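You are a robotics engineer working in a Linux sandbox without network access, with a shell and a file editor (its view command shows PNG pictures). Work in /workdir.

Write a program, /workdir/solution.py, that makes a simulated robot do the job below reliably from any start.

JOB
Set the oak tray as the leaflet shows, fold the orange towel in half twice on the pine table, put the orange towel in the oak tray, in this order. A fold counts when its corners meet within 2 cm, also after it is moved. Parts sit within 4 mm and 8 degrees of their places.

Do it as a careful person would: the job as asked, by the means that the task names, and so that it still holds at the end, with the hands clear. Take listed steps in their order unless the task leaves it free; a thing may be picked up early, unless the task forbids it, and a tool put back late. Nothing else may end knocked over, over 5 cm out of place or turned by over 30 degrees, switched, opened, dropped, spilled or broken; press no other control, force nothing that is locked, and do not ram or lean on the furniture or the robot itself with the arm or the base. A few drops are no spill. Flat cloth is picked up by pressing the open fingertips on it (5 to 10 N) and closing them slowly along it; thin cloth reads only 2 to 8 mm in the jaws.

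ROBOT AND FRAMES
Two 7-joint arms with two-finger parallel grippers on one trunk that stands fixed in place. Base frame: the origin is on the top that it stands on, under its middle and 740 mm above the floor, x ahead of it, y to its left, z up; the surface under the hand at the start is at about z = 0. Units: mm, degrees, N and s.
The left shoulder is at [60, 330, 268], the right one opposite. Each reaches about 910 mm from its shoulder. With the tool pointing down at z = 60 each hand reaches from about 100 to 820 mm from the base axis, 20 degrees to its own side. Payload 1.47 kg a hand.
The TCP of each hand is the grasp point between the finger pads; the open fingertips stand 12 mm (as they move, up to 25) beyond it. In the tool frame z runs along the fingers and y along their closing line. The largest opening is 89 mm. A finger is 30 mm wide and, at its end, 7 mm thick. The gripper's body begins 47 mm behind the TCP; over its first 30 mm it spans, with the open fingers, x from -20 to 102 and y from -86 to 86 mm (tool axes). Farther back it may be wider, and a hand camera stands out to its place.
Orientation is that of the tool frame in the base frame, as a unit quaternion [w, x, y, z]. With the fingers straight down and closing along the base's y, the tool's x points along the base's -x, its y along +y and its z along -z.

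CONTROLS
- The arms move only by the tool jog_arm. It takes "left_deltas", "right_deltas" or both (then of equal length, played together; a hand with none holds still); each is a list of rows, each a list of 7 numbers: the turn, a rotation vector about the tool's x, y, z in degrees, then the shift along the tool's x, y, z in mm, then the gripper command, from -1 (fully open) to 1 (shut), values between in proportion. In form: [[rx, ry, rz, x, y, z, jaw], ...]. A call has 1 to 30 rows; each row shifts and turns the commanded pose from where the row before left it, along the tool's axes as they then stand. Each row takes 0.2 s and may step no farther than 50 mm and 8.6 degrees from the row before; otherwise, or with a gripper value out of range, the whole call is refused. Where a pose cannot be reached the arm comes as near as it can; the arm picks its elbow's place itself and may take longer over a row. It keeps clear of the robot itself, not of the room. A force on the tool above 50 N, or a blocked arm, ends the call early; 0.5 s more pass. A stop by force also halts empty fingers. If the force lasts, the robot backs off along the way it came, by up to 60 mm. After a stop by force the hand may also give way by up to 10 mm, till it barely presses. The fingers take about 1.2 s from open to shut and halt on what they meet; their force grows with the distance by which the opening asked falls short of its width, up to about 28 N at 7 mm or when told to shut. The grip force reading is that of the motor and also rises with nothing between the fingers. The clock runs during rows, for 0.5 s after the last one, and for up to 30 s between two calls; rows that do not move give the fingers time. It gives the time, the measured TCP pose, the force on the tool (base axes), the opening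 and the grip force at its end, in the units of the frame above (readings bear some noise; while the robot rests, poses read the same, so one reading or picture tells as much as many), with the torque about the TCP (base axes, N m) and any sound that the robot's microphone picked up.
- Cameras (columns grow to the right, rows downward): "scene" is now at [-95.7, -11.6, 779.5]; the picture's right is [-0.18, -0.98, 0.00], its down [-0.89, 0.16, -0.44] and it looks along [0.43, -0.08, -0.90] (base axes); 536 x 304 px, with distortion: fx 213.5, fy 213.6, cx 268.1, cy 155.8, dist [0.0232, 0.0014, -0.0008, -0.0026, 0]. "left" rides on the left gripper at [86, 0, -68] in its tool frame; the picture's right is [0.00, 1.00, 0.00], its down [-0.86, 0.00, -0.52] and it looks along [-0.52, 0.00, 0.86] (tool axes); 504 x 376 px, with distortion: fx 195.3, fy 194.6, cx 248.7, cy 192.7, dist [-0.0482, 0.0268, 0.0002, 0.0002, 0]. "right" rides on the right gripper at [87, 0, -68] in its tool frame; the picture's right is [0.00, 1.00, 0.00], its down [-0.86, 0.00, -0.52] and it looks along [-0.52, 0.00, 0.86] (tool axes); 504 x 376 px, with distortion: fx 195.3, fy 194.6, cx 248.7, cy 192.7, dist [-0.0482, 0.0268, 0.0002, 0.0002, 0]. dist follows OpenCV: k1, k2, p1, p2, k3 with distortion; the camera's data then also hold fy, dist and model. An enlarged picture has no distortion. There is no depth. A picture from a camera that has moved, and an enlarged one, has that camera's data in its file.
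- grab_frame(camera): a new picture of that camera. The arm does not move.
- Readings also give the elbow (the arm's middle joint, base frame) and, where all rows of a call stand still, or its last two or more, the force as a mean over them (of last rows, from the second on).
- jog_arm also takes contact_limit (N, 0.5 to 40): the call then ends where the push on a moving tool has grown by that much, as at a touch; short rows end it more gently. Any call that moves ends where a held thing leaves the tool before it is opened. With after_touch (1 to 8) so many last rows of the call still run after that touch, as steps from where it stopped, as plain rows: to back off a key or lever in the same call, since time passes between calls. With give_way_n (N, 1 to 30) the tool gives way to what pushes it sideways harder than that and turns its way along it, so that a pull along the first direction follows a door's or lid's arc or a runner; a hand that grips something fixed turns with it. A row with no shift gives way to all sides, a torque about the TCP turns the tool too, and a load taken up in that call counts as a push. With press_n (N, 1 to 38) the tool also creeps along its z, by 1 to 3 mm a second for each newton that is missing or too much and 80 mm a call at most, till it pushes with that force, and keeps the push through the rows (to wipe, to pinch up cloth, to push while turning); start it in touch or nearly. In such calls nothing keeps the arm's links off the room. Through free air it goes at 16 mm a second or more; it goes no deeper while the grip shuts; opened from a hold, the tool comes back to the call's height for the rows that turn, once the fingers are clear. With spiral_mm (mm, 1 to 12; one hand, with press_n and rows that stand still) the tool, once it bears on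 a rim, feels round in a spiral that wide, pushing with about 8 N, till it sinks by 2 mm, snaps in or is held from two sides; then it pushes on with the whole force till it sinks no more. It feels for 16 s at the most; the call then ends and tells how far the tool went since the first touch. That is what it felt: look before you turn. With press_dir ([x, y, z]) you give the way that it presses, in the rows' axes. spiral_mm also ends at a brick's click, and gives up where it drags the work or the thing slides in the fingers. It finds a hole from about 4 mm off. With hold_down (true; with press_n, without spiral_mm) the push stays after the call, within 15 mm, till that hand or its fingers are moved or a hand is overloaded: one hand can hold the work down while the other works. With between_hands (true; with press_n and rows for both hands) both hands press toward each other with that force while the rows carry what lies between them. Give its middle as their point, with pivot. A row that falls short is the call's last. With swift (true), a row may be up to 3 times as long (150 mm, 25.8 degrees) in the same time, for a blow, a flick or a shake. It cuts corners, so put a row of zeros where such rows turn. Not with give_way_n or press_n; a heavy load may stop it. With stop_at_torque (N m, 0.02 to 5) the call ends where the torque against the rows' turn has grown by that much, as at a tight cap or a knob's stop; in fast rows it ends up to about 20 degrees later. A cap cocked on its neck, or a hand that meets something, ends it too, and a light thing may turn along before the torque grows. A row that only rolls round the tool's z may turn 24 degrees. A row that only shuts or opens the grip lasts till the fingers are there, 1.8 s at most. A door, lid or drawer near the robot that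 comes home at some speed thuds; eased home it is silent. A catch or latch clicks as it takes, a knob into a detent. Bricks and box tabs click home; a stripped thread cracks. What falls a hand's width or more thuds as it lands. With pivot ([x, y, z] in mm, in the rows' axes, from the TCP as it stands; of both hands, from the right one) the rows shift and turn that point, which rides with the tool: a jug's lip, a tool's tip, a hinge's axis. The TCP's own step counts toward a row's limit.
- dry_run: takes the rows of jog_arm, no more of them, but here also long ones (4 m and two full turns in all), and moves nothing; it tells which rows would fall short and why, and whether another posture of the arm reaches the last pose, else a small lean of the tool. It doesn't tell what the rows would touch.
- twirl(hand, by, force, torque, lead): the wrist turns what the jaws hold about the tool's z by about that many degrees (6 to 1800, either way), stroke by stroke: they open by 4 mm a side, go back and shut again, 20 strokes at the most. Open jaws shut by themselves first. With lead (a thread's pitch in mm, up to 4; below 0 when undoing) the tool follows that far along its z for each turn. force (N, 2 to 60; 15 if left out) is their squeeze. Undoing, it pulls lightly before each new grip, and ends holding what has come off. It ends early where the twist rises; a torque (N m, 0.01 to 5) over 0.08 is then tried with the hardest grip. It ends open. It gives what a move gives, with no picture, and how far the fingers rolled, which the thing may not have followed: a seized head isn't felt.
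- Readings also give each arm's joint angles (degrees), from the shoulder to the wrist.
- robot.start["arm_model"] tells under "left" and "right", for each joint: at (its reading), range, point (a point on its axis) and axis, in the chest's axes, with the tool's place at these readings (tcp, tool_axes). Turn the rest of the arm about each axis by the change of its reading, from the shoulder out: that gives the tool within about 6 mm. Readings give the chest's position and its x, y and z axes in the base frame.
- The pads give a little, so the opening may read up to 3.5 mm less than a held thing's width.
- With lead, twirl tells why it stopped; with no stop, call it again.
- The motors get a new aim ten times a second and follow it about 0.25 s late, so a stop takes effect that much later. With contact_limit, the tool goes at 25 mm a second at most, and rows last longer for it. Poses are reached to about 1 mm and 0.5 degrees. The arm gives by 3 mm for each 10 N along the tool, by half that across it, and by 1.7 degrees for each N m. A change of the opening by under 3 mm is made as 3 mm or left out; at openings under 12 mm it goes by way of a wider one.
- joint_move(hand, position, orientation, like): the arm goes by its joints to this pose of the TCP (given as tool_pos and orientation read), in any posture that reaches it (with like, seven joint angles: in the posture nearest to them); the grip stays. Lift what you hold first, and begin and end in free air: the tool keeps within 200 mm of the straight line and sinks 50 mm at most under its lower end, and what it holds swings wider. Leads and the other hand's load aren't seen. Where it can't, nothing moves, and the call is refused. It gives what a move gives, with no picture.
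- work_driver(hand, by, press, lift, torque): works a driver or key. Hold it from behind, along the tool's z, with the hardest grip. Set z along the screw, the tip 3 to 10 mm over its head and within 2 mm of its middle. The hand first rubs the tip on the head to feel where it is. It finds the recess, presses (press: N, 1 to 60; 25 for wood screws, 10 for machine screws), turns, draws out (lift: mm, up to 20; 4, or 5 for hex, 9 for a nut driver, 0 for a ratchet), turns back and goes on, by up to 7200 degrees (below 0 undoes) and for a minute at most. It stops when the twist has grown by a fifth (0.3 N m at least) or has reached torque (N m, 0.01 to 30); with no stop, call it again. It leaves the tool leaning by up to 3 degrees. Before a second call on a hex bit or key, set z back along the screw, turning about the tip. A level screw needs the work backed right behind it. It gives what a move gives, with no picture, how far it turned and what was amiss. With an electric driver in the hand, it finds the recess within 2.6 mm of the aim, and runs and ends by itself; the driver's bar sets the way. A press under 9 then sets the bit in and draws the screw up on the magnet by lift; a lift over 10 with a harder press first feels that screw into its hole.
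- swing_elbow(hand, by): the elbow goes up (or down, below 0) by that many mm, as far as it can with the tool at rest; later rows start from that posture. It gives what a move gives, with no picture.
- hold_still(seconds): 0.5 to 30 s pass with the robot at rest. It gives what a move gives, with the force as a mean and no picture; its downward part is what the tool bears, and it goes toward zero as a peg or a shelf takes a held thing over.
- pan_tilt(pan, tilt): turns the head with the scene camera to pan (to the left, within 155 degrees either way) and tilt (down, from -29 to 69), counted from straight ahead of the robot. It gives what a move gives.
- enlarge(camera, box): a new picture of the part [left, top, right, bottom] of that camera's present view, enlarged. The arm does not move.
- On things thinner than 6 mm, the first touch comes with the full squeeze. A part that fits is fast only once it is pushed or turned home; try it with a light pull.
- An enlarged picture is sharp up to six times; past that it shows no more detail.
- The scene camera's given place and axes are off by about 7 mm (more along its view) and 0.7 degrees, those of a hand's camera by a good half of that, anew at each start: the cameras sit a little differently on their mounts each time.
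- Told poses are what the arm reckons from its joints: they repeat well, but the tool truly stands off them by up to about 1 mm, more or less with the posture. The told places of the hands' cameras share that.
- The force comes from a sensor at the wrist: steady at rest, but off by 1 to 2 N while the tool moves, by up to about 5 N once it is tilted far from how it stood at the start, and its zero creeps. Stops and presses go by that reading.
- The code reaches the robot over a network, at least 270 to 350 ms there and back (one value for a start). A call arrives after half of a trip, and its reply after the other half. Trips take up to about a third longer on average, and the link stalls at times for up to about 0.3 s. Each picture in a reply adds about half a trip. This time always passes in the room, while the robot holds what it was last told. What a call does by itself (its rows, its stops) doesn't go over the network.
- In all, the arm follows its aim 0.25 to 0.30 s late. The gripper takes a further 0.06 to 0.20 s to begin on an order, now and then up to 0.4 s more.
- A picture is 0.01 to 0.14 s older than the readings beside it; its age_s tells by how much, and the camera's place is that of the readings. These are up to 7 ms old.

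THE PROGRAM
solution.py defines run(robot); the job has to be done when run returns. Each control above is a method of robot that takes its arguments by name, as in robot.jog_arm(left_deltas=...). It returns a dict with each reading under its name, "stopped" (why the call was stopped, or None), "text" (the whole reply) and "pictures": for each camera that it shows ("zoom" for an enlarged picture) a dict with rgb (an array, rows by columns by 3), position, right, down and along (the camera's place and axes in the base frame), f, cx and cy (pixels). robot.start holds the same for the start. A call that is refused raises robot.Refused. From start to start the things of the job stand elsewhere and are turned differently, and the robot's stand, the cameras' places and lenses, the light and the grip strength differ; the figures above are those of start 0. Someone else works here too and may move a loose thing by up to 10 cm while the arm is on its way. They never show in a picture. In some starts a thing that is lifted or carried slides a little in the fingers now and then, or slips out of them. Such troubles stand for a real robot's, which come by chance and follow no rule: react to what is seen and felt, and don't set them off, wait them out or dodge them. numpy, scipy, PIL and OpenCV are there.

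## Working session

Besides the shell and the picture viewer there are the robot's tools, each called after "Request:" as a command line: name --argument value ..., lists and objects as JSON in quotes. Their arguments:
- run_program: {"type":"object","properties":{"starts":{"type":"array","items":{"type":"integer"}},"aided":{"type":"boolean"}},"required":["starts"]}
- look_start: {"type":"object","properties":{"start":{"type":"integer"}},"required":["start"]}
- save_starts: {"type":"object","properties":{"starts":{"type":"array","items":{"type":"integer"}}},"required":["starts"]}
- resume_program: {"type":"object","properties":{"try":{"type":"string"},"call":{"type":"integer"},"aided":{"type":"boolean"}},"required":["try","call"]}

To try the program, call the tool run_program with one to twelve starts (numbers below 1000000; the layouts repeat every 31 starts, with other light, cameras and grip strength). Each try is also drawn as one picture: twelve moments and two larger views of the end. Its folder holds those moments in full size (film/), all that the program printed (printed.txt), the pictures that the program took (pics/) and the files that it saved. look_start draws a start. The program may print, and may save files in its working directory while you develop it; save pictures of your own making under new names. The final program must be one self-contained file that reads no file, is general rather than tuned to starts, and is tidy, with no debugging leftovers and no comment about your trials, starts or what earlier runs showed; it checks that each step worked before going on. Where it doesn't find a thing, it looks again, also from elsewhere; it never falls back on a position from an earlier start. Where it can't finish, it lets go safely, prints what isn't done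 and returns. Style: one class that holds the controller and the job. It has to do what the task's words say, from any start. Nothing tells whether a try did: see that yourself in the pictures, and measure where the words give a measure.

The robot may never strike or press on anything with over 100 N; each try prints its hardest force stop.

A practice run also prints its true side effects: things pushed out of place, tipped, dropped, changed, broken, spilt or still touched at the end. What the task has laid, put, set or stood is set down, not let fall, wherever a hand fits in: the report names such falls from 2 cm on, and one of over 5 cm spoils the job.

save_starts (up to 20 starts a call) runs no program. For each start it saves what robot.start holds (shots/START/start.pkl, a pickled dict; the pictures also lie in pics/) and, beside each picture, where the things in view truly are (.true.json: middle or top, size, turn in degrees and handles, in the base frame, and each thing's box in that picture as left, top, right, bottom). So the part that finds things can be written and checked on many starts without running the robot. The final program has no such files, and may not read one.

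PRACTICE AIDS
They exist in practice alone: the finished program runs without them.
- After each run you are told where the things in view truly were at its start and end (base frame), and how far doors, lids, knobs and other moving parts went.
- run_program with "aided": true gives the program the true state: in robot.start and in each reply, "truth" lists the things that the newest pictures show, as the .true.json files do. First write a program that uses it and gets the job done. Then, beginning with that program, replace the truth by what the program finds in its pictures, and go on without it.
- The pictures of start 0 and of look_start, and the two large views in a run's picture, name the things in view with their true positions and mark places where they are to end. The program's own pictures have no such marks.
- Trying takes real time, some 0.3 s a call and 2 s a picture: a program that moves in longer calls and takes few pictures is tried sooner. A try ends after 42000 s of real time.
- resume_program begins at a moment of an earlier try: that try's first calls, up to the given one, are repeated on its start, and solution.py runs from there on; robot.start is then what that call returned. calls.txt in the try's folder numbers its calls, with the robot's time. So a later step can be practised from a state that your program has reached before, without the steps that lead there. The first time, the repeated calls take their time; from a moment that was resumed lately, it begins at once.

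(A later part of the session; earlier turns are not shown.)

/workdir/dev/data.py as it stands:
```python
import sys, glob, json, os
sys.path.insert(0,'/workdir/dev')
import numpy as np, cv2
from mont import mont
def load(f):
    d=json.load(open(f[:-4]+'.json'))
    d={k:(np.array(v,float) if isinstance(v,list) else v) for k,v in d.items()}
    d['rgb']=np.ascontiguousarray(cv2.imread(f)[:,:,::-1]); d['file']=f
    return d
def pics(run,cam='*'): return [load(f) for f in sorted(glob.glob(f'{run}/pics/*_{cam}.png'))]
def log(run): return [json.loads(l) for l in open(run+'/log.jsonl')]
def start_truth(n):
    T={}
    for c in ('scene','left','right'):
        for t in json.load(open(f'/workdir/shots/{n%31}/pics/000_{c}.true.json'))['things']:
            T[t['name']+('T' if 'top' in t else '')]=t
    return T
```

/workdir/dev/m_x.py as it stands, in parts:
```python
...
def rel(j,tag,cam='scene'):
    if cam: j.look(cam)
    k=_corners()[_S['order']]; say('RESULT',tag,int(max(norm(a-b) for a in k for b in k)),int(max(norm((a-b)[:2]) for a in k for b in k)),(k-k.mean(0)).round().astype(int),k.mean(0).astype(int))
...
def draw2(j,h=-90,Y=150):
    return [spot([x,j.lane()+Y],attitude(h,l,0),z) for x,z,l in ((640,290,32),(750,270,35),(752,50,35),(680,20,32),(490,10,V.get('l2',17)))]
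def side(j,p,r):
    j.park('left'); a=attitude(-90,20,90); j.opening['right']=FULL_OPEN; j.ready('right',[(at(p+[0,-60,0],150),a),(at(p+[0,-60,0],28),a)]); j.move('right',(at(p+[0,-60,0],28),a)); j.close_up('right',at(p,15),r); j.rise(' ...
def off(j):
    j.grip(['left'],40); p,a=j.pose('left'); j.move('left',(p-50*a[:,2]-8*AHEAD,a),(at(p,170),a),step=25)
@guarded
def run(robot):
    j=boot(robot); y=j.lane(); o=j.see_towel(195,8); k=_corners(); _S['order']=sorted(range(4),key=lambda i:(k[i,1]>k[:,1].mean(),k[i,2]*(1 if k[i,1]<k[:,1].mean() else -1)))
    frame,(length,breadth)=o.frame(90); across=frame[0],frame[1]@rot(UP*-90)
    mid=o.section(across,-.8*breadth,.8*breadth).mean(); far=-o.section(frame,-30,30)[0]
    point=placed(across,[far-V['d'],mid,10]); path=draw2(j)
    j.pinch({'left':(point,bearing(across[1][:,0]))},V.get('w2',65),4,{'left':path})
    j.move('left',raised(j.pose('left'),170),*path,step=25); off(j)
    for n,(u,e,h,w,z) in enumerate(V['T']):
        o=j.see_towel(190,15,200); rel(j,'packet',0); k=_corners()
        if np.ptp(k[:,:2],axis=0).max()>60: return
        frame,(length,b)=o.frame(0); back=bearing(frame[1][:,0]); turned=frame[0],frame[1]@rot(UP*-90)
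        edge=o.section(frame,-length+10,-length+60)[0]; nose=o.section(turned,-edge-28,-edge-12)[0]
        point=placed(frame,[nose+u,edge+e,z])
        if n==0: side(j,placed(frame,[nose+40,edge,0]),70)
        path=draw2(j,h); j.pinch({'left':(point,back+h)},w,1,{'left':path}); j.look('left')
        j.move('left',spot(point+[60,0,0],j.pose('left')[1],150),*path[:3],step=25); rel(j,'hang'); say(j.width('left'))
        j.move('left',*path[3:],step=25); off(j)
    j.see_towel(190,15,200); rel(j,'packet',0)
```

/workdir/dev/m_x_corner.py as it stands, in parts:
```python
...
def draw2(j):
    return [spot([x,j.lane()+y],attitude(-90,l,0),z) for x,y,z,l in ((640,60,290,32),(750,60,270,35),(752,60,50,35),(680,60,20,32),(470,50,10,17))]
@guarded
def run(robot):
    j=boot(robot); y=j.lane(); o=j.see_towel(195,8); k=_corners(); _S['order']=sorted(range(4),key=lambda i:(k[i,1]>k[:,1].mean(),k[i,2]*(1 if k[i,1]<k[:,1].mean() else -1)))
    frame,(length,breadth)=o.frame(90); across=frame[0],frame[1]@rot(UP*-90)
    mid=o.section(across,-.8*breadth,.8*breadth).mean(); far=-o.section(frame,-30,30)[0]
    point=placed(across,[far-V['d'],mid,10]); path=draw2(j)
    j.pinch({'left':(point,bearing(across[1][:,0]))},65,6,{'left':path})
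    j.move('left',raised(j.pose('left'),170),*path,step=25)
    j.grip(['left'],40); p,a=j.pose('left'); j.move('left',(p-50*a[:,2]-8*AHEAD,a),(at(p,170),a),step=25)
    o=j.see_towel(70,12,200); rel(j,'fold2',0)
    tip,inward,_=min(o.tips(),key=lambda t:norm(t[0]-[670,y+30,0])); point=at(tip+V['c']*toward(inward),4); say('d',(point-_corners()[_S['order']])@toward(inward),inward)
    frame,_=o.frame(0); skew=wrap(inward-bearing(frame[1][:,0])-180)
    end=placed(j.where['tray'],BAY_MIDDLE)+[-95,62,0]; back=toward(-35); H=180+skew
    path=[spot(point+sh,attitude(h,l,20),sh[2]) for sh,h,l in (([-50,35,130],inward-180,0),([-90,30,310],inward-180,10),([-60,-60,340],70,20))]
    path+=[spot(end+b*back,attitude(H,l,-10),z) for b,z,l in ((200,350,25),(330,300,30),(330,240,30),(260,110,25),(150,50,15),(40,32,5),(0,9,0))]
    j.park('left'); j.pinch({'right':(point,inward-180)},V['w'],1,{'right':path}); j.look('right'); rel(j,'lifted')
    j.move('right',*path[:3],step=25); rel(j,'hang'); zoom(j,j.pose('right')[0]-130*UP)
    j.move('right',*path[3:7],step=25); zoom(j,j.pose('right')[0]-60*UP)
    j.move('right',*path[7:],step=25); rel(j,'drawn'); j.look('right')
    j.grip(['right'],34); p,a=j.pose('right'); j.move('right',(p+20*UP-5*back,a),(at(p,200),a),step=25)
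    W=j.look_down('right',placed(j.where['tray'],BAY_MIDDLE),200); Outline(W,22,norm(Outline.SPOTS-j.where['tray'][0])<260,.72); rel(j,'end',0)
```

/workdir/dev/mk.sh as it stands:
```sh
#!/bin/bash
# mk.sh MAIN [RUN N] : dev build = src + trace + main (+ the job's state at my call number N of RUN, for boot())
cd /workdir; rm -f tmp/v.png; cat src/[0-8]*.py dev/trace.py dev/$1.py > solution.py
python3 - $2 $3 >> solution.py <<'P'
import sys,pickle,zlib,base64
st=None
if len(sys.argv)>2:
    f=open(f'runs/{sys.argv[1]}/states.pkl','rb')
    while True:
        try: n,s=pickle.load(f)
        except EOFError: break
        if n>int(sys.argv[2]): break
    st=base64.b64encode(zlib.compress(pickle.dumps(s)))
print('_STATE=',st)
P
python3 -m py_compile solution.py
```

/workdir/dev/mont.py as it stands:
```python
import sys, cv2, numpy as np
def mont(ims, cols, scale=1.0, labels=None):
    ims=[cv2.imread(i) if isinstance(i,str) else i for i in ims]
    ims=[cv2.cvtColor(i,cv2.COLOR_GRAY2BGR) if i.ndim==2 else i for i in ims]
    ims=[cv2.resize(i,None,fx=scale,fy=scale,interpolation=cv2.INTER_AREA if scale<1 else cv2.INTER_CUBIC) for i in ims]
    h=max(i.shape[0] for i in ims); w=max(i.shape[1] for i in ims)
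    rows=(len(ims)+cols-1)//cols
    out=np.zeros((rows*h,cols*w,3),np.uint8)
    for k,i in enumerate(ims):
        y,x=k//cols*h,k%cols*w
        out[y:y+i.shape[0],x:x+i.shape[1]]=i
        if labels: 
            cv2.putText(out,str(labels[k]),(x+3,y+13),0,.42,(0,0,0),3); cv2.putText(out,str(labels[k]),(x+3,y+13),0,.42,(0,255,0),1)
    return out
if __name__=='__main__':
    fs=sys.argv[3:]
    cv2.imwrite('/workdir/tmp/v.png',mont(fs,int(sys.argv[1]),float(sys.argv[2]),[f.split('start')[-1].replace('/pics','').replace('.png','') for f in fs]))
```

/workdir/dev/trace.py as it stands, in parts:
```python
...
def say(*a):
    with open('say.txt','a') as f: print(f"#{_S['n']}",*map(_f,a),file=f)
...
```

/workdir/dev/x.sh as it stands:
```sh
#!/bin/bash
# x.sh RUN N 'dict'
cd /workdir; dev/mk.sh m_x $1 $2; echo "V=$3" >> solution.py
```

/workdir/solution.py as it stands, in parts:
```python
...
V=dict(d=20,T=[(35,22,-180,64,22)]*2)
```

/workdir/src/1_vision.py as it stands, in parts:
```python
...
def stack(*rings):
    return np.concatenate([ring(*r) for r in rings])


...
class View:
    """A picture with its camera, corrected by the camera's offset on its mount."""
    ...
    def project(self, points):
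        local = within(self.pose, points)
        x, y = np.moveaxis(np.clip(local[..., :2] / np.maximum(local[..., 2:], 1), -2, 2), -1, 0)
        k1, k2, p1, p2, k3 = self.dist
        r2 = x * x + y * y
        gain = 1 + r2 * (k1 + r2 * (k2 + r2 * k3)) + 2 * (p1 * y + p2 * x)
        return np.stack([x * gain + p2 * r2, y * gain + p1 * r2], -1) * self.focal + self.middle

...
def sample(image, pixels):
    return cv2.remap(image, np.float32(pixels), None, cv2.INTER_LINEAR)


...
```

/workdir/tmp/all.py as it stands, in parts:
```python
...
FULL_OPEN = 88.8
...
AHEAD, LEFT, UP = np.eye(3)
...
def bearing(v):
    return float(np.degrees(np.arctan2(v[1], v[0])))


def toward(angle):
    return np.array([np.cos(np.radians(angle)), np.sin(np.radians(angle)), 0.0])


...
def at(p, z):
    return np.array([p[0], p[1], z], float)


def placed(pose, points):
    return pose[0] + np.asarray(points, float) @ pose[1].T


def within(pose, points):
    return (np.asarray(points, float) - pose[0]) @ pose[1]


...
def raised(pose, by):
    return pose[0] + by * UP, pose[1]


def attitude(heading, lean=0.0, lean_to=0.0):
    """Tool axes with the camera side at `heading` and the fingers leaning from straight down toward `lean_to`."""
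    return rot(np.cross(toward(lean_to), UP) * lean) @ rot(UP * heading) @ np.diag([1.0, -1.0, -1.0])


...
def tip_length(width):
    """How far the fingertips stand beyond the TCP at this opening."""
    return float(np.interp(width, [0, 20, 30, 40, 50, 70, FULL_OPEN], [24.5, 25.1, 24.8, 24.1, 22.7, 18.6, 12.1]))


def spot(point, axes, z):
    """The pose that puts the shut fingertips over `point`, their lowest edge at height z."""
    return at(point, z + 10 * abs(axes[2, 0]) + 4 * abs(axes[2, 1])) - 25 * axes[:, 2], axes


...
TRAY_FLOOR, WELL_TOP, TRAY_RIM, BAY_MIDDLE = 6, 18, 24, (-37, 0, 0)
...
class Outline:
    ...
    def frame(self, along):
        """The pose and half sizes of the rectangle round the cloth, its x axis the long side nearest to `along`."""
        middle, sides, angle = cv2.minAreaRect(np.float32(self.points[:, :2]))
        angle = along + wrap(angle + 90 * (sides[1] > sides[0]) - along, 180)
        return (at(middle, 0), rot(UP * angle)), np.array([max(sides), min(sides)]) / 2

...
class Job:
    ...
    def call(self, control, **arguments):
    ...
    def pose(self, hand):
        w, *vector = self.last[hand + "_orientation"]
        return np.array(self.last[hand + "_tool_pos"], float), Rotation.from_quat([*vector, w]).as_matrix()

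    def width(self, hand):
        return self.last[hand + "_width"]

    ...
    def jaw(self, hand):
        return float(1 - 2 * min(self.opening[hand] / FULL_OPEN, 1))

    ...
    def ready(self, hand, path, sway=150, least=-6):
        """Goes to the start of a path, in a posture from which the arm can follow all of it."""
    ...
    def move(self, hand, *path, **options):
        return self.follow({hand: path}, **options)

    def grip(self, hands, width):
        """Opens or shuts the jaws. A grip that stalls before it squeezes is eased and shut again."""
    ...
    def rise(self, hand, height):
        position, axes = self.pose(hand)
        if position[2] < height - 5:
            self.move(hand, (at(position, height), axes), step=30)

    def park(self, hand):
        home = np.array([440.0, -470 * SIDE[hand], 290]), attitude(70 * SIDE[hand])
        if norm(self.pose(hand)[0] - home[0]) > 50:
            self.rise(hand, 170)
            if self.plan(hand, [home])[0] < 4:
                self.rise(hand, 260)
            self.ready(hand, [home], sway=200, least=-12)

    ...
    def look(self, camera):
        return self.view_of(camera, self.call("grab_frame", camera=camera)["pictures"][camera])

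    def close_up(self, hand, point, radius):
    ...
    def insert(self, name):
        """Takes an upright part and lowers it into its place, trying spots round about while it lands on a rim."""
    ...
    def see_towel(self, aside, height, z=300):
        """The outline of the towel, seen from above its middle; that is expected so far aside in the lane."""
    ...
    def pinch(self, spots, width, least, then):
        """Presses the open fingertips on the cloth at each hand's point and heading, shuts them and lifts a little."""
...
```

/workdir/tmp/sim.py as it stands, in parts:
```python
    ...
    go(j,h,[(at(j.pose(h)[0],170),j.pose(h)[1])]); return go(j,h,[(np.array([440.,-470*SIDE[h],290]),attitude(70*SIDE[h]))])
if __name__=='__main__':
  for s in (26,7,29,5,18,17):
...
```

View /workdir/tmp/v.png

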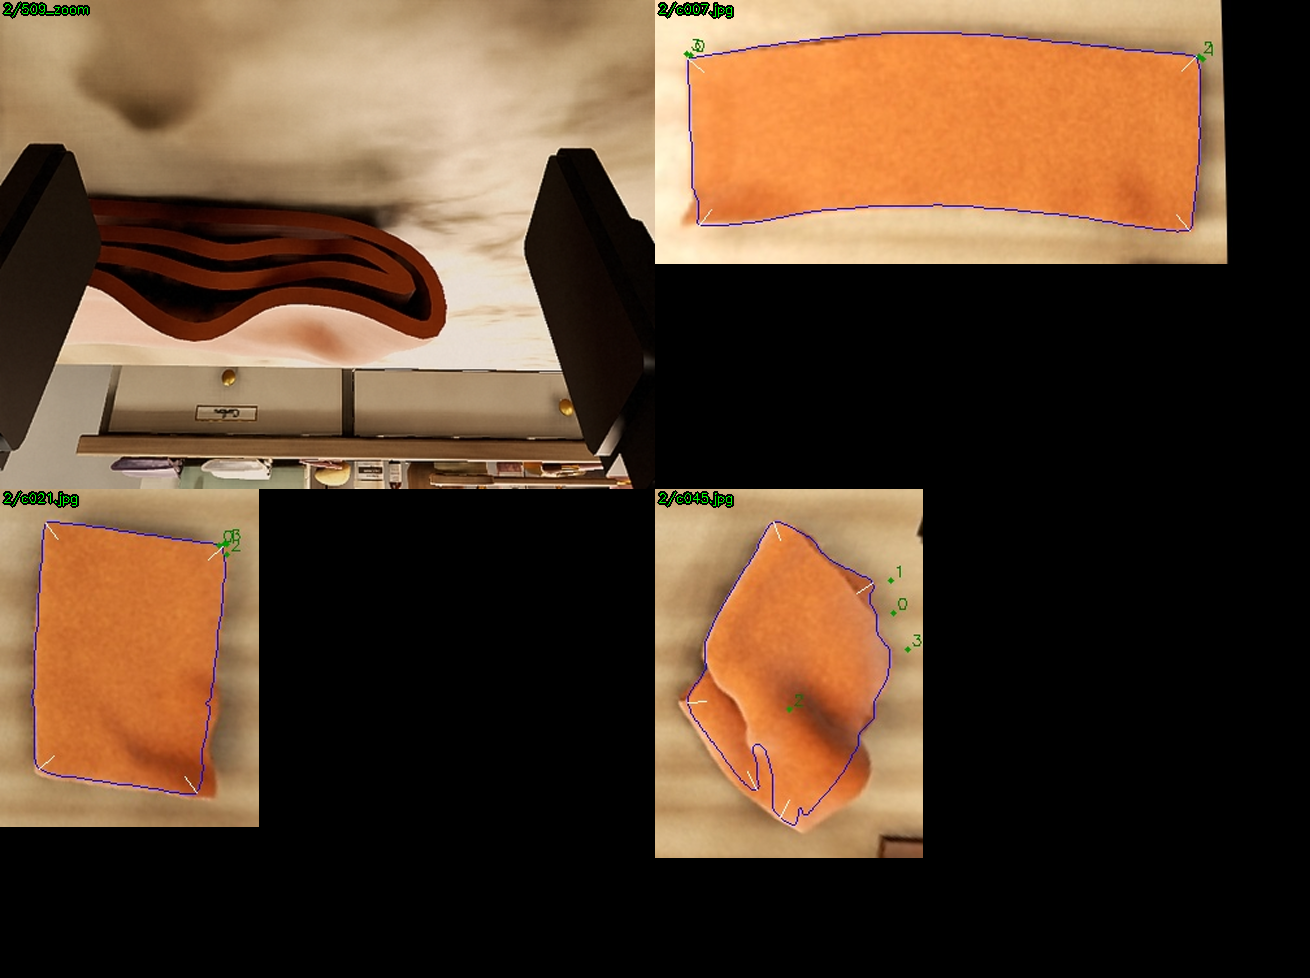

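```bash
cd /workdir; cat dev/lib.py | head -40; sed -n 1,60p src/1_vision.py; cat > tmp/prof.py <<'P'
import sys; sys.path.insert(0,'dev')
from lib import *
import json,glob
def profile(f,yy,x0):
    d=json.load(open(f[:-4]+'.json')); d['rgb']=cv2.imread(f)[:,:,::-1]
    v=View(d,np.zeros(6))
    G=np.stack(np.meshgrid(np.arange(x0,x0+150,1/6),yy,np.arange(60,-10,-1/6),indexing='ij'),-1)[:,0].transpose(1,0,2)
    im=sample(v.rgb,v.project(G))[:,:,::-1].copy(); im=np.uint8(255*(im/255)**.6)
    for a in range(0,150,10): cv2.line(im,(a*6,0),(a*6,420),(255,200,0),1); cv2.putText(im,str(x0+a),(a*6+2,10),0,.35,(255,0,0))
    for z in range(0,60,10): cv2.line(im,(0,(60-z)*6),(900,(60-z)*6),(255,200,0),1); cv2.putText(im,str(z),(2,(60-z)*6),0,.35,(255,0,0))
    return im
if __name__=='__main__': cv2.imwrite('tmp/v.png',np.concatenate([profile(f,float(sys.argv[1]),int(sys.argv[2])) for f in sys.argv[3:]]))
P
python3 tmp/prof.py 110 440 runs/053_start2/pics/509_zoom.png
```

```text
import sys, glob, json, pickle, time
sys.path.insert(0,'/workdir/dev')
from data import *
open('/workdir/tmp/all.py','w').write(''.join(open(_f).read() for _f in sorted(glob.glob('/workdir/src/[0-9]*.py'))))
exec(compile(open('/workdir/tmp/all.py').read(),'/workdir/tmp/all.py','exec'))
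np.set_printoptions(precision=1,suppress=True,linewidth=200)
NAMES={'yellow':'yellow miniature','pink':'pink miniature','teal':'teal miniature','crock':'stoneware crock','cork':'wide cork','dish':'china dish','soap':'olive soap tablet','tray':'oak tray','board':'toiletries board','leaflet':'oak tray leaflet'}
CAM=(np.array([86.5,0,-68]),np.array([[0,1,0],[-.856,0,-.517],[-.517,0,.856]]).T)
def view(p,x,full=None,width=88.8):
    q=full or p; tool=compose((q['position'],np.c_[q['right'],q['down'],q['along']]),inverse(CAM))
    return View(p,x,[placed(tool,k) for k in hand_pieces(width)])
def draw(v,items,crop=None,size=250):
    im=v.rgb[:,:,::-1].copy(); im[v.clear==0]=im[v.clear==0]//2+np.uint8([100,0,0]); o=np.zeros(2); k=1
    if crop is not None:
        c=v.project(crop[0]); r=norm(v.project(crop[0]+crop[1]*v.pose[1][:,0])-c); k=size/2/r; o=c-r
        im=cv2.warpAffine(im,np.array([[k,0,-k*o[0]],[0,k,-k*o[1]]]),(size,size),flags=cv2.INTER_CUBIC)
    for sh,pose in items:
        for q in (v.project(sh.outline(pose,v.pose[0],70)[0])-o)*k: cv2.circle(im,tuple(np.int32(q*16)),14,(0,0,255),-1,cv2.LINE_AA,4)
    return im
class Run:
    def __init__(s,d):
        s.d=d if d.startswith('runs') else 'runs/'+d; s.log={r['n']:r for r in log(s.d)}
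        fs=[f for f in sorted(glob.glob(s.d+'/pics/*.png')) if not f.split('/')[-1].startswith('000_')]
        ns=[n for n,r in s.log.items() if r['call'] in ('grab_frame','enlarge')]
        s.files=dict(zip(ns,fs))
    def state(s,n): return [r for k,r in s.log.items() if k<=n and 'left_tool_pos' in r][-1]
    def pose(s,n,h):
        r=s.state(n); w,*v=r[h+'_orientation']; return np.array(r[h+'_tool_pos']),Rotation.from_quat([*v,w]).as_matrix()
    def view(s,n,mount=None):
        c=s.log[n]['camera']; m=np.array(s.log[max(s.log)]['mount'][c]) if mount is None else mount
        return View(load(s.files[n]),m,[placed(s.pose(n,c),k) for k in hand_pieces(s.state(n)[c+'_width'])] if c!='scene' else [])
    def truth(s,n,name):
        return [t for k,r in s.log.items() if k<=n for t in r.get('truth',[]) if t['name']==NAMES.get(name,name) and 'top' not in t][-1]
def states(R):
    f=open(R.d+'/states.pkl','rb'); S={}
    while True:
        try: n,s=pickle.load(f); S[n]=s
        except EOFError: return S
def cases(pattern,kind='search',names=PARTS,last=260):
    import re


# ---------------------------------------------------------------- the things of the job

class Shape:
    """A rigid thing: convex pieces, its colour as a streak in chroma, the ways it can lie, and rims of hollows."""

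    def __init__(self, pieces, colour, stances, rims=(), round_=False, hollow=True):
        self.pieces, self.points = pieces, np.concatenate(pieces)
        self.colour, self.rims, self.round = colour, rims, round_
        self.stances, self.hollow = stances, hollow

    def rest_height(self, axes):
        return -(self.points @ axes[2]).min()

    def distance(self, pose, points):
        """How far points are from the thing's bounding cylinder or box; below zero inside."""
        low, high = self.points.min(0), self.points.max(0)
        local = within(pose, points) - (low + high) / 2
        beyond = abs(local) - (high - low) / 2
        if self.round:
            beyond = np.stack([norm(local[..., :2]) - high[0], beyond[..., 2]], -1)
        return norm(np.maximum(beyond, 0)) + np.minimum(beyond.max(-1), 0)

    def outline(self, pose, eye, count):
        """Points on the visible edges, their outward normals across the line of sight, and which are rims."""
        look = unit(pose[0] - eye)
        across = np.linalg.svd(look[None])[2][1:]

        def flat(points):
            return np.float32((points - eye) @ across.T / ((points - eye) @ look)[:, None])

        pieces = [placed(pose, piece) for piece in self.pieces]
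        hulls = [piece[cv2.convexHull(flat(piece), returnPoints=False)[:, 0]] for piece in pieces]
        loops = hulls + [placed(pose, rim) for rim in self.rims if look @ pose[1][:, 2] < -0.2]
        lengths = [norm(np.roll(loop, 1, 0) - loop).sum() for loop in loops]
        found = []
        for i, loop in enumerate(loops):
            points, tangents = along_loop(loop, max(8, round(count * lengths[i] / sum(lengths))))
            normals = unit(np.cross(tangents, points - eye))
            normals *= np.sign((normals * (points - points.mean(0))).sum())
            for point, normal, q in zip(points, normals, flat(points).tolist()):
                if i >= len(hulls) or all(cv2.pointPolygonTest(flat(h), q, False) < 0 for h in hulls if h is not loop):
                    found.append((point, normal, i >= len(hulls)))
        return [np.array(column) for column in zip(*found)]


def stack(*rings):
    return np.concatenate([ring(*r) for r in rings])


def box(*spans):
    return np.array(list(itertools.product(*spans)), float)


def turned(step, span=360, tipped=(0, 0, 0)):
    return [rot(UP * yaw) @ rot(tipped) for yaw in range(0, span, step)]


def bottle(colour):
```

View /workdir/tmp/v.png

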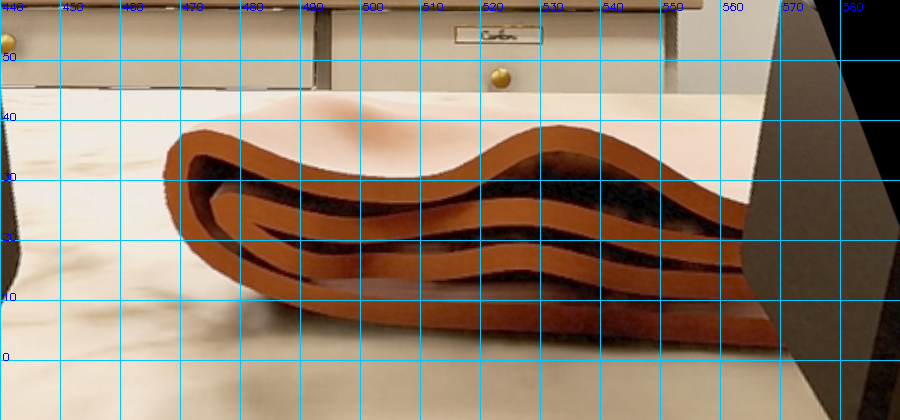

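```bash
cd /workdir; python3 - <<'P'
s=open('dev/m_x.py').read()
s=s.replace('@guarded','''def clasp(j,hand,point,back,h,lean,w,then):
    axes=attitude(back+h,lean,back); P=(point-25*axes[:,2],axes); B=(P[0]-45*axes[:,2],axes)
    j.rise(hand,100); j.opening[hand]=w; j.ready(hand,[raised(B,70),B,P,raised(P,90),*then],least=-10); j.move(hand,B,step=30); j.move(hand,P,step=8); j.close_up(hand,point,60)
    j.call('jog_arm',**{hand+'_deltas':[[0]*6+[float(x)] for x in np.linspace(j.jaw(hand),1,7)]}); j.grip([hand],0); j.close_up(hand,point,60); say('force',j.last[hand+'_force'])
@guarded''')
s=s.replace("for n,(u,e,h,w,z) in","for n,(u,e,lean,w,z) in").replace("if n==0: side(","if V.get('side'): side(")
s=s.replace("path=draw2(j,h); j.pinch({'left':(point,back+h)},w,1,{'left':path}); j.look('left')","path=draw2(j); say('point',point); clasp(j,'left',point,back,-90,lean,w,path)")
s=s.replace("o=j.see_towel(190,15,200); rel(j,'packet',0); k","o=j.see_towel(190,28,200); rel(j,'packet',0); k")
open('dev/m_x.py','w').write(s)
P
cat > dev/xs.sh <<'E'
#!/bin/bash
cd /workdir; d=$(ls -d runs/* | tail -1); grep -v -E "TOWEL|outline|touch" $d/say.txt | cut -c1-150
E
dev/x.sh 043_start2 429 "dict(d=20,T=[(24,12,42,44,20)]*3)"
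```

```text
(no output)
```

Request:
resume_program --try "043_start2" --call 429 --aided true

```text
start 2: the program ran to its end; ended at 1140 s after 64 calls; force stops 0; side effects: none; picture: runs/054_start2/film.png
truly, at the start (base frame, mm): oak tray middle [577.0, -214.0, 12.0], turned 90.0 degrees; teal miniature middle [405.0, -7.0, 36.0], turned -28.0 degrees; pink miniature middle [334.0, 48.0, 44.0], turned -136.0 degrees; yellow miniature middle [345.0, -65.0, 44.0], turned 90.0 degrees; stoneware crock middle [345.0, -130.0, 31.0], turned 90.0 degrees; wide cork middle [345.0, -200.0, 19.0], turned 90.0 degrees; china dish middle [312.0, -352.0, 20.0], turned -139.0 degrees; olive soap tablet middle [329.0, -261.0, 19.0], turned 117.0 degrees; orange towel middle [642.0, 143.0, 20.0], its own corners [[635.0, 215.0, 3.0], [526.0, 124.0, 15.0], [714.0, 82.0, 3.0], [720.0, 192.0, 3.0]], 31% lying open; pine table top [340.0, -110.0, 0.0], turned -90.0 degrees; oak tray top [577.0, -252.0, 6.0], turned 90.0 degrees; oak tray leaflet middle [172.0, -58.0, 133.0], turned 91.0 degrees; toiletries board middle [345.0, -150.0, 4.0], turned 90.0 degrees
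truly, at the end (base frame, mm): oak tray middle [577.0, -214.0, 12.0], turned 90.0 degrees; teal miniature middle [549.0, -123.0, 42.0], turned -29.0 degrees; pink miniature middle [364.0, 26.0, 44.0], turned -140.0 degrees; yellow miniature middle [367.0, -87.0, 44.0], turned 86.0 degrees; stoneware crock middle [363.0, -153.0, 31.0], turned 86.0 degrees; wide cork middle [359.0, -222.0, 19.0], turned 86.0 degrees; china dish middle [315.0, -372.0, 20.0], turned -143.0 degrees; olive soap tablet middle [339.0, -282.0, 19.0], turned 113.0 degrees; orange towel middle [439.0, 173.0, 14.0], its own corners [[493.0, 81.0, 14.0], [490.0, 69.0, 7.0], [509.0, 79.0, 3.0], [468.0, 98.0, 20.0]], 27% lying open; pine table top [340.0, -110.0, 0.0], turned -90.0 degrees; oak tray top [577.0, -252.0, 6.0], turned 90.0 degrees; oak tray leaflet middle [176.0, -60.0, 133.0], turned 92.0 degrees; yellow t-shirt middle [606.0, -542.0, 31.0], its own corners (two of the hem, then the upper outer ends) [[574.0, -553.0, 9.0], [600.0, -560.0, 1.0], [664.0, -628.0, 1.0], [579.0, -442.0, 2.0]], the middle of its top edge [649.0, -525.0, 2.0], 22% lying open; toiletries board middle [362.0, -173.0, 4.0], turned 86.0 degrees
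```

```bash
cd /workdir; dev/xs.sh; python3 dev/mont.py 4 .8 $(ls runs/054_start2/pics/*zoom.png | tail -6)
```

```text
#12 grip [l,10.4,25.8]
#21 RESULT packet 18 8 [[2,0,-3],[-5,0,-8],[3,-4,8],[1,4,3]] [648,92,11]
#21 point [489,127,20.0]
#21 TIGHT left -8.4 ([442,131,142] y-95 t138)
#29 grip [l,7.2,18.6]
#30 force [-.70,1.1,.30]
#32 RESULT hang 68 43 [[-6,1,-7],[-19,3,-25],[22,-11,28],[3,8,5]] [752,84,-113]
#32 6.7
#39 RESULT packet 38 34 [[0,-7,-4],[16,8,-8],[-15,-8,8],[-1,6,3]] [658,82,10]
#39 point [505,124,20.0]
#47 grip [l,.00,17.3]
#48 force [-.60,1.0,-.40]
#50 RESULT hang 36 33 [[-1,-7,-4],[15,8,-8],[-14,-8,8],[-1,6,3]] [658,82,10]
#50 .00
#61 RESULT packet 48 45 [[0,-13,-4],[19,-3,-8],[-22,16,9],[3,-1,3]] [490,81,11]
#61 point [360,155,20.0]
#61 TIGHT left -3.0 ([319,178,142] y-120 t138)
#64 TEXT jog_arm [left hand out of reach, approached as far as the arm can: row 9 (row 9: joint 4 at its end (1 is at the shoulder); short by 8.0 mm]
#64 SETBACK a pose is out of reach
```

View /workdir/tmp/v.png

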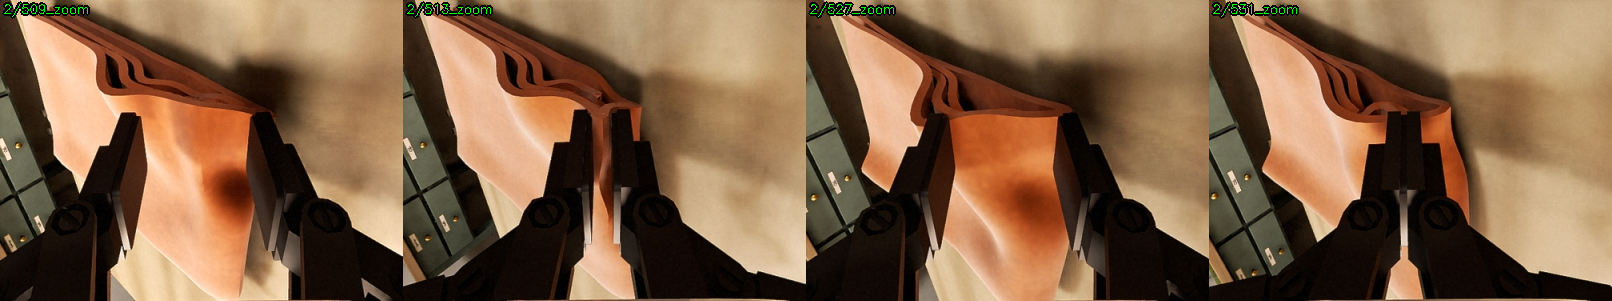

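```bash
cd /workdir; python3 - <<'P'
s=open('dev/m_x.py').read()
i=s.index('def clasp'); k=s.index('@guarded')
s=s[:i]+'''def clasp(j,hand,point,back,h,lean,w,then):
    axes=attitude(back+h,lean,back); s=np.sign(axes[:,1]@toward(back))
    P=lambda w:(point-s*w/2*axes[:,1]-tip_length(w)*axes[:,2],axes)
    j.rise(hand,100); j.opening[hand]=w; j.ready(hand,[raised(P(w),90),P(w),raised(P(w),90),*then],least=-10); j.move(hand,raised(P(w),30),step=30); j.close_up(hand,point,60); j.move(hand,P(w),step=8); j.close_up(hand,point,60)
    W=np.linspace(w,8,8); j.call('jog_arm',**{hand+'_deltas':[[0,0,0,*within(P(a),P(b)[0]).tolist(),float(1-2*b/FULL_OPEN)] for a,b in zip(W,W[1:])]}); j.grip([hand],0); j.close_up(hand,point,60)
'''+s[k:]
s=s.replace("say(j.width('left'))","say(j.width('left')); j.close_up('left',placed(j.pose('left'),25*UP),60)")
s=s.replace("j.move('left',raised(j.pose('left'),170),*path,step=25); off(j)","j.move('left',raised(j.pose('left'),170),*path[:3],step=25); j.close_up('left',placed(j.pose('left'),25*UP),60); j.look('left'); j.move('left',*path[3:],step=25); j.close_up('left',placed(j.pose('left'),25*UP),60); j.grip(['left'],40); j.close_up('left',placed(j.pose('left'),25*UP),60); off(j)")
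s=s.replace("if np.ptp(k[:,:2],axis=0).max()>60: return","if np.ptp(k[:,:2],axis=0).max()>30: return").replace("(490,10,V.get","(510,10,V.get").replace("j.see_towel(190,28,200)","j.see_towel(190,18,200)")
open('dev/m_x.py','w').write(s)
P
dev/x.sh 043_start2 429 "dict(d=20,T=[(20,20,25,46,22)]*2)"
```

```text
(no output)
```

Request:
resume_program --try "043_start2" --call 429 --aided true

```text
start 2: the program ran to its end; ended at 1028 s after 27 calls; force stops 0; side effects: none; picture: runs/055_start2/film.png
truly, at the start (base frame, mm): oak tray middle [577.0, -214.0, 12.0], turned 90.0 degrees; teal miniature middle [405.0, -7.0, 36.0], turned -28.0 degrees; pink miniature middle [334.0, 48.0, 44.0], turned -136.0 degrees; yellow miniature middle [345.0, -65.0, 44.0], turned 90.0 degrees; stoneware crock middle [345.0, -130.0, 31.0], turned 90.0 degrees; wide cork middle [345.0, -200.0, 19.0], turned 90.0 degrees; china dish middle [312.0, -352.0, 20.0], turned -139.0 degrees; olive soap tablet middle [329.0, -261.0, 19.0], turned 117.0 degrees; orange towel middle [642.0, 143.0, 20.0], its own corners [[635.0, 215.0, 3.0], [526.0, 124.0, 15.0], [714.0, 82.0, 3.0], [720.0, 192.0, 3.0]], 31% lying open; pine table top [340.0, -110.0, 0.0], turned -90.0 degrees; oak tray top [577.0, -252.0, 6.0], turned 90.0 degrees; oak tray leaflet middle [172.0, -58.0, 133.0], turned 91.0 degrees; toiletries board middle [345.0, -150.0, 4.0], turned 90.0 degrees
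truly, at the end (base frame, mm): oak tray middle [577.0, -214.0, 12.0], turned 90.0 degrees; teal miniature middle [549.0, -123.0, 42.0], turned -29.0 degrees; pink miniature middle [364.0, 26.0, 44.0], turned -140.0 degrees; yellow miniature middle [367.0, -87.0, 44.0], turned 86.0 degrees; stoneware crock middle [363.0, -153.0, 31.0], turned 86.0 degrees; wide cork middle [359.0, -222.0, 19.0], turned 86.0 degrees; china dish middle [315.0, -372.0, 20.0], turned -143.0 degrees; olive soap tablet middle [339.0, -282.0, 19.0], turned 113.0 degrees; orange towel middle [580.0, 168.0, 15.0], its own corners [[675.0, 98.0, 3.0], [685.0, 132.0, 3.0], [589.0, 83.0, 3.0], [656.0, 81.0, 4.0]], 26% lying open; pine table top [340.0, -110.0, 0.0], turned -90.0 degrees; oak tray top [577.0, -252.0, 6.0], turned 90.0 degrees; yellow t-shirt middle [606.0, -542.0, 31.0], its own corners (two of the hem, then the upper outer ends) [[574.0, -553.0, 9.0], [600.0, -560.0, 1.0], [664.0, -628.0, 1.0], [579.0, -442.0, 2.0]], the middle of its top edge [649.0, -525.0, 2.0], 22% lying open; toiletries board middle [362.0, -173.0, 4.0], turned 86.0 degrees
```

```bash
cd /workdir; dev/xs.sh; python3 dev/mont.py 4 .8 $(ls runs/055_start2/pics/*zoom.png | awk -F/ '$4>"484"')
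```

```text
#12 grip [l,9.6,27.7]
#27 RESULT packet 107 107 [[34,34,0],[-62,-16,0],[5,-18,1],[24,0,0]] [651,98,3]
```

View /workdir/tmp/v.png

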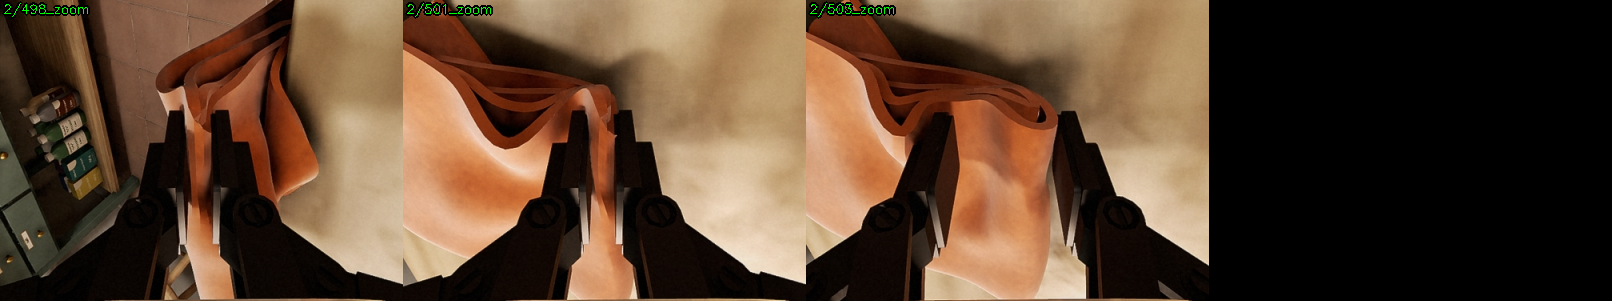

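```bash
cd /workdir; cp dev/m_x.py dev/m_x_nose.py; python3 - <<'P'
n=open('dev/m_x_nose.py').read(); clasp=n[n.index('def clasp'):n.index('@guarded')].replace("j.move(hand,raised(P(w),30),step=30); j.close_up(hand,point,60); ","j.move(hand,raised(P(w),30),step=30); ")
s=open('dev/m_x_corner.py').read()
s=s.replace('@guarded',clasp+'@guarded')
s=s.replace("    j.park('left'); j.pinch({'right'","""    if 'u' in V:
        frame,(length,b)=o.frame(0); back=bearing(frame[1][:,0])+180; point=at(tip,0)+frame[1]@[-V['u'],V['e'],V['z']]
        end=placed(j.where['tray'],BAY_MIDDLE)+[55,V['e']-65,0]
        path=[spot(point+sh,attitude(h,l,20),sh[2]) for sh,h,l in (([-50,0,110],back-90,-10),([-90,0,290],90,0),([-110,-120,300],90,0))]
        path+=[spot(end-b*AHEAD,attitude(90,l,0),z) for b,z,l in ((170,300,0),(215,230,-10),(215,190,-10),(180,140,-20),(100,80,-25),(40,42,-25),(0,24,-25))]
        j.park('left'); clasp(j,'right',point,back,-90,V['lean'],V['w'],path); back=-AHEAD
    else: j.park('left'); j.pinch({'right'""")
s=s.replace("j.grip(['right'],34)","j.grip(['right'],44)")
open('dev/m_x.py','w').write(s)
P
dev/x.sh 043_start2 429 "dict(d=20,c=20,w=72)"
```

```text
(no output)
```

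Request:
resume_program --try "043_start2" --call 429 --aided true

```text
start 2: the program ran to its end; ended at 1082 s after 47 calls; force stops 0; side effects: none; picture: runs/056_start2/film.png
truly, at the start (base frame, mm): oak tray middle [577.0, -214.0, 12.0], turned 90.0 degrees; teal miniature middle [405.0, -7.0, 36.0], turned -28.0 degrees; pink miniature middle [334.0, 48.0, 44.0], turned -136.0 degrees; yellow miniature middle [345.0, -65.0, 44.0], turned 90.0 degrees; stoneware crock middle [345.0, -130.0, 31.0], turned 90.0 degrees; wide cork middle [345.0, -200.0, 19.0], turned 90.0 degrees; china dish middle [312.0, -352.0, 20.0], turned -139.0 degrees; olive soap tablet middle [329.0, -261.0, 19.0], turned 117.0 degrees; orange towel middle [642.0, 143.0, 20.0], its own corners [[635.0, 215.0, 3.0], [526.0, 124.0, 15.0], [714.0, 82.0, 3.0], [720.0, 192.0, 3.0]], 31% lying open; pine table top [340.0, -110.0, 0.0], turned -90.0 degrees; oak tray top [577.0, -252.0, 6.0], turned 90.0 degrees; oak tray leaflet middle [172.0, -58.0, 133.0], turned 91.0 degrees; toiletries board middle [345.0, -150.0, 4.0], turned 90.0 degrees
truly, at the end (base frame, mm): oak tray middle [578.0, -210.0, 12.0], turned 90.0 degrees; teal miniature middle [551.0, -119.0, 42.0], turned -29.0 degrees; pink miniature middle [364.0, 26.0, 44.0], turned -140.0 degrees; yellow miniature middle [367.0, -87.0, 44.0], turned 86.0 degrees; stoneware crock middle [363.0, -153.0, 31.0], turned 86.0 degrees; wide cork middle [359.0, -222.0, 19.0], turned 86.0 degrees; china dish middle [315.0, -372.0, 20.0], turned -143.0 degrees; olive soap tablet middle [339.0, -282.0, 19.0], turned 113.0 degrees; orange towel middle [588.0, -237.0, 21.0], its own corners [[467.0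, -172.0, 22.0], [473.0, -169.0, 20.0], [729.0, -152.0, 24.0], [463.0, -173.0, 32.0]], 32% lying open; pine table top [340.0, -110.0, 0.0], turned -90.0 degrees; oak tray top [578.0, -248.0, 6.0], turned 90.0 degrees; toiletries board middle [362.0, -173.0, 4.0], turned 86.0 degrees; yellow t-shirt middle [606.0, -542.0, 31.0], its own corners (two of the hem, then the upper outer ends) [[574.0, -553.0, 9.0], [600.0, -560.0, 1.0], [664.0, -628.0, 1.0], [579.0, -442.0, 2.0]], the middle of its top edge [649.0, -525.0, 2.0], 22% lying open
```

```bash
cd /workdir; dev/xs.sh; sed -i 's/(470,50,10,17)/(430,90,10,17)/; s/\[670,y+30,0\]/[630,y+60,0]/' dev/m_x.py; dev/x.sh 043_start2 429 "dict(d=20,u=58,e=35,z=19,lean=14,w=74)"
```

```text
#12 grip [l,9.9,25.7]
#21 RESULT fold2 18 11 [[3,0,-4],[-7,-2,-7],[3,-2,9],[2,4,3]] [629,-5,10]
#21 d [21.9,17.2,24.1,18.3] 133
#22 TIGHT right .46 ([616,9.9,115] y-47 t180)
#28 grip [r,10.4,26.4]
#31 RESULT lifted 52 34 [[6,2,0],[-22,-12,-21],[8,5,18],[6,6,3]] [620,-10,31]
#33 RESULT hang 257 64 [[-6,-9,55],[29,34,-181],[-14,-14,68],[-10,-12,59]] [567,-22,302]
#40 RESULT drawn 261 261 [[-67,-2,-6],[194,17,-2],[-63,-8,10],[-65,-6,-2]] [533,-170,26]
#47 RESULT end 266 266 [[-60,-2,-4],[196,14,0],[-70,-6,8],[-66,-6,-2]] [533,-166,24]
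```

Request:
resume_program --try "043_start2" --call 429 --aided true

```text
start 2: the program ran to its end; ended at 1025 s after 21 calls; force stops 0; side effects: none; picture: runs/057_start2/film.png
truly, at the start (base frame, mm): oak tray middle [577.0, -214.0, 12.0], turned 90.0 degrees; teal miniature middle [405.0, -7.0, 36.0], turned -28.0 degrees; pink miniature middle [334.0, 48.0, 44.0], turned -136.0 degrees; yellow miniature middle [345.0, -65.0, 44.0], turned 90.0 degrees; stoneware crock middle [345.0, -130.0, 31.0], turned 90.0 degrees; wide cork middle [345.0, -200.0, 19.0], turned 90.0 degrees; china dish middle [312.0, -352.0, 20.0], turned -139.0 degrees; olive soap tablet middle [329.0, -261.0, 19.0], turned 117.0 degrees; orange towel middle [642.0, 143.0, 20.0], its own corners [[635.0, 215.0, 3.0], [526.0, 124.0, 15.0], [714.0, 82.0, 3.0], [720.0, 192.0, 3.0]], 31% lying open; pine table top [340.0, -110.0, 0.0], turned -90.0 degrees; oak tray top [577.0, -252.0, 6.0], turned 90.0 degrees; oak tray leaflet middle [172.0, -58.0, 133.0], turned 91.0 degrees; toiletries board middle [345.0, -150.0, 4.0], turned 90.0 degrees
truly, at the end (base frame, mm): oak tray middle [577.0, -214.0, 12.0], turned 90.0 degrees; teal miniature middle [549.0, -123.0, 42.0], turned -29.0 degrees; pink miniature middle [364.0, 26.0, 44.0], turned -140.0 degrees; yellow miniature middle [367.0, -87.0, 44.0], turned 86.0 degrees; stoneware crock middle [363.0, -153.0, 31.0], turned 86.0 degrees; wide cork middle [359.0, -222.0, 19.0], turned 86.0 degrees; china dish middle [315.0, -372.0, 20.0], turned -143.0 degrees; olive soap tablet middle [339.0, -282.0, 19.0], turned 113.0 degrees; orange towel middle [506.0, 102.0, 12.0], its own corners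 [[584.0, 23.0, 12.0], [586.0, 25.0, 7.0], [577.0, 24.0, 3.0], [584.0, 17.0, 19.0]], 26% lying open; pine table top [340.0, -110.0, 0.0], turned -90.0 degrees; oak tray top [577.0, -252.0, 6.0], turned 90.0 degrees; yellow t-shirt middle [606.0, -542.0, 31.0], its own corners (two of the hem, then the upper outer ends) [[574.0, -553.0, 9.0], [600.0, -560.0, 1.0], [664.0, -628.0, 1.0], [579.0, -442.0, 2.0]], the middle of its top edge [649.0, -525.0, 2.0], 22% lying open; toiletries board middle [362.0, -173.0, 4.0], turned 86.0 degrees; oak tray leaflet middle [176.0, -60.0, 133.0], turned 92.0 degrees
```

```bash
cd /workdir; dev/xs.sh; python3 dev/mont.py 4 .8 $(ls runs/05[67]_start2/pics/*{zoom,right}.png | awk -F/ '$4>"485"' | sort)
```

```text
#12 grip [l,9.9,27.5]
#21 RESULT fold2 18 9 [[3,3,-3],[-6,2,-7],[1,-5,9],[1,1,2]] [582,22,10]
#21 CRASH Traceback (most recent call last):
  File "solution.py", line 1482, in run
    try: main(robot)
         ~~~~^^^^^^^
  File "solution.py", line 1546, in run
    tip,inward,_=min(o.tips(),key=lambda t:norm(t[0]-[630,y+60,0])); point=at(tip+V['c']*toward(inward),4); say('d',(point-_corners()[_S['order']])@to
                                                                                  ~^^^^^
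KeyError: 'c'
```

View /workdir/tmp/v.png

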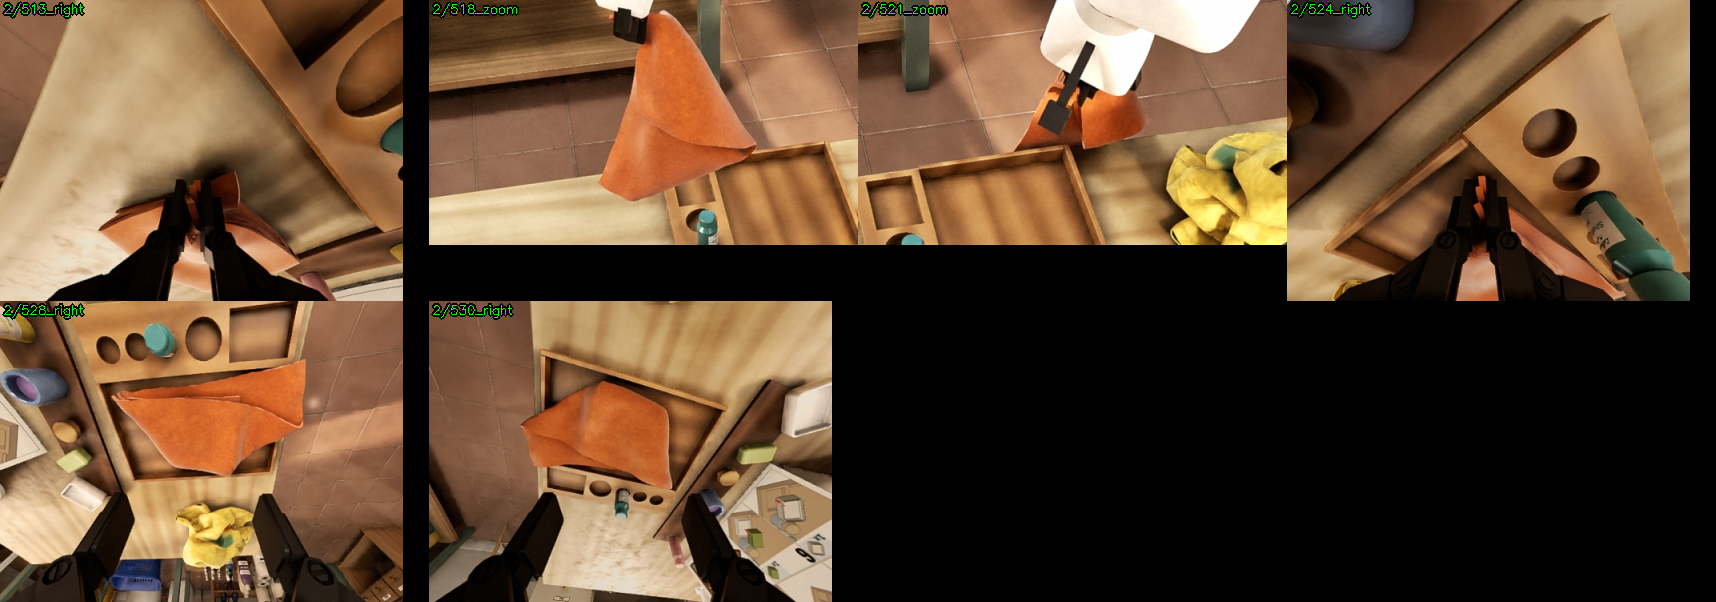

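```bash
cd /workdir; sed -i 's/(430,90,10,17)/(450,75,10,17)/' dev/m_x.py; dev/x.sh 043_start2 429 "dict(d=20,c=0,u=58,e=35,z=19,lean=14,w=74)"
```

```text
(no output)
```

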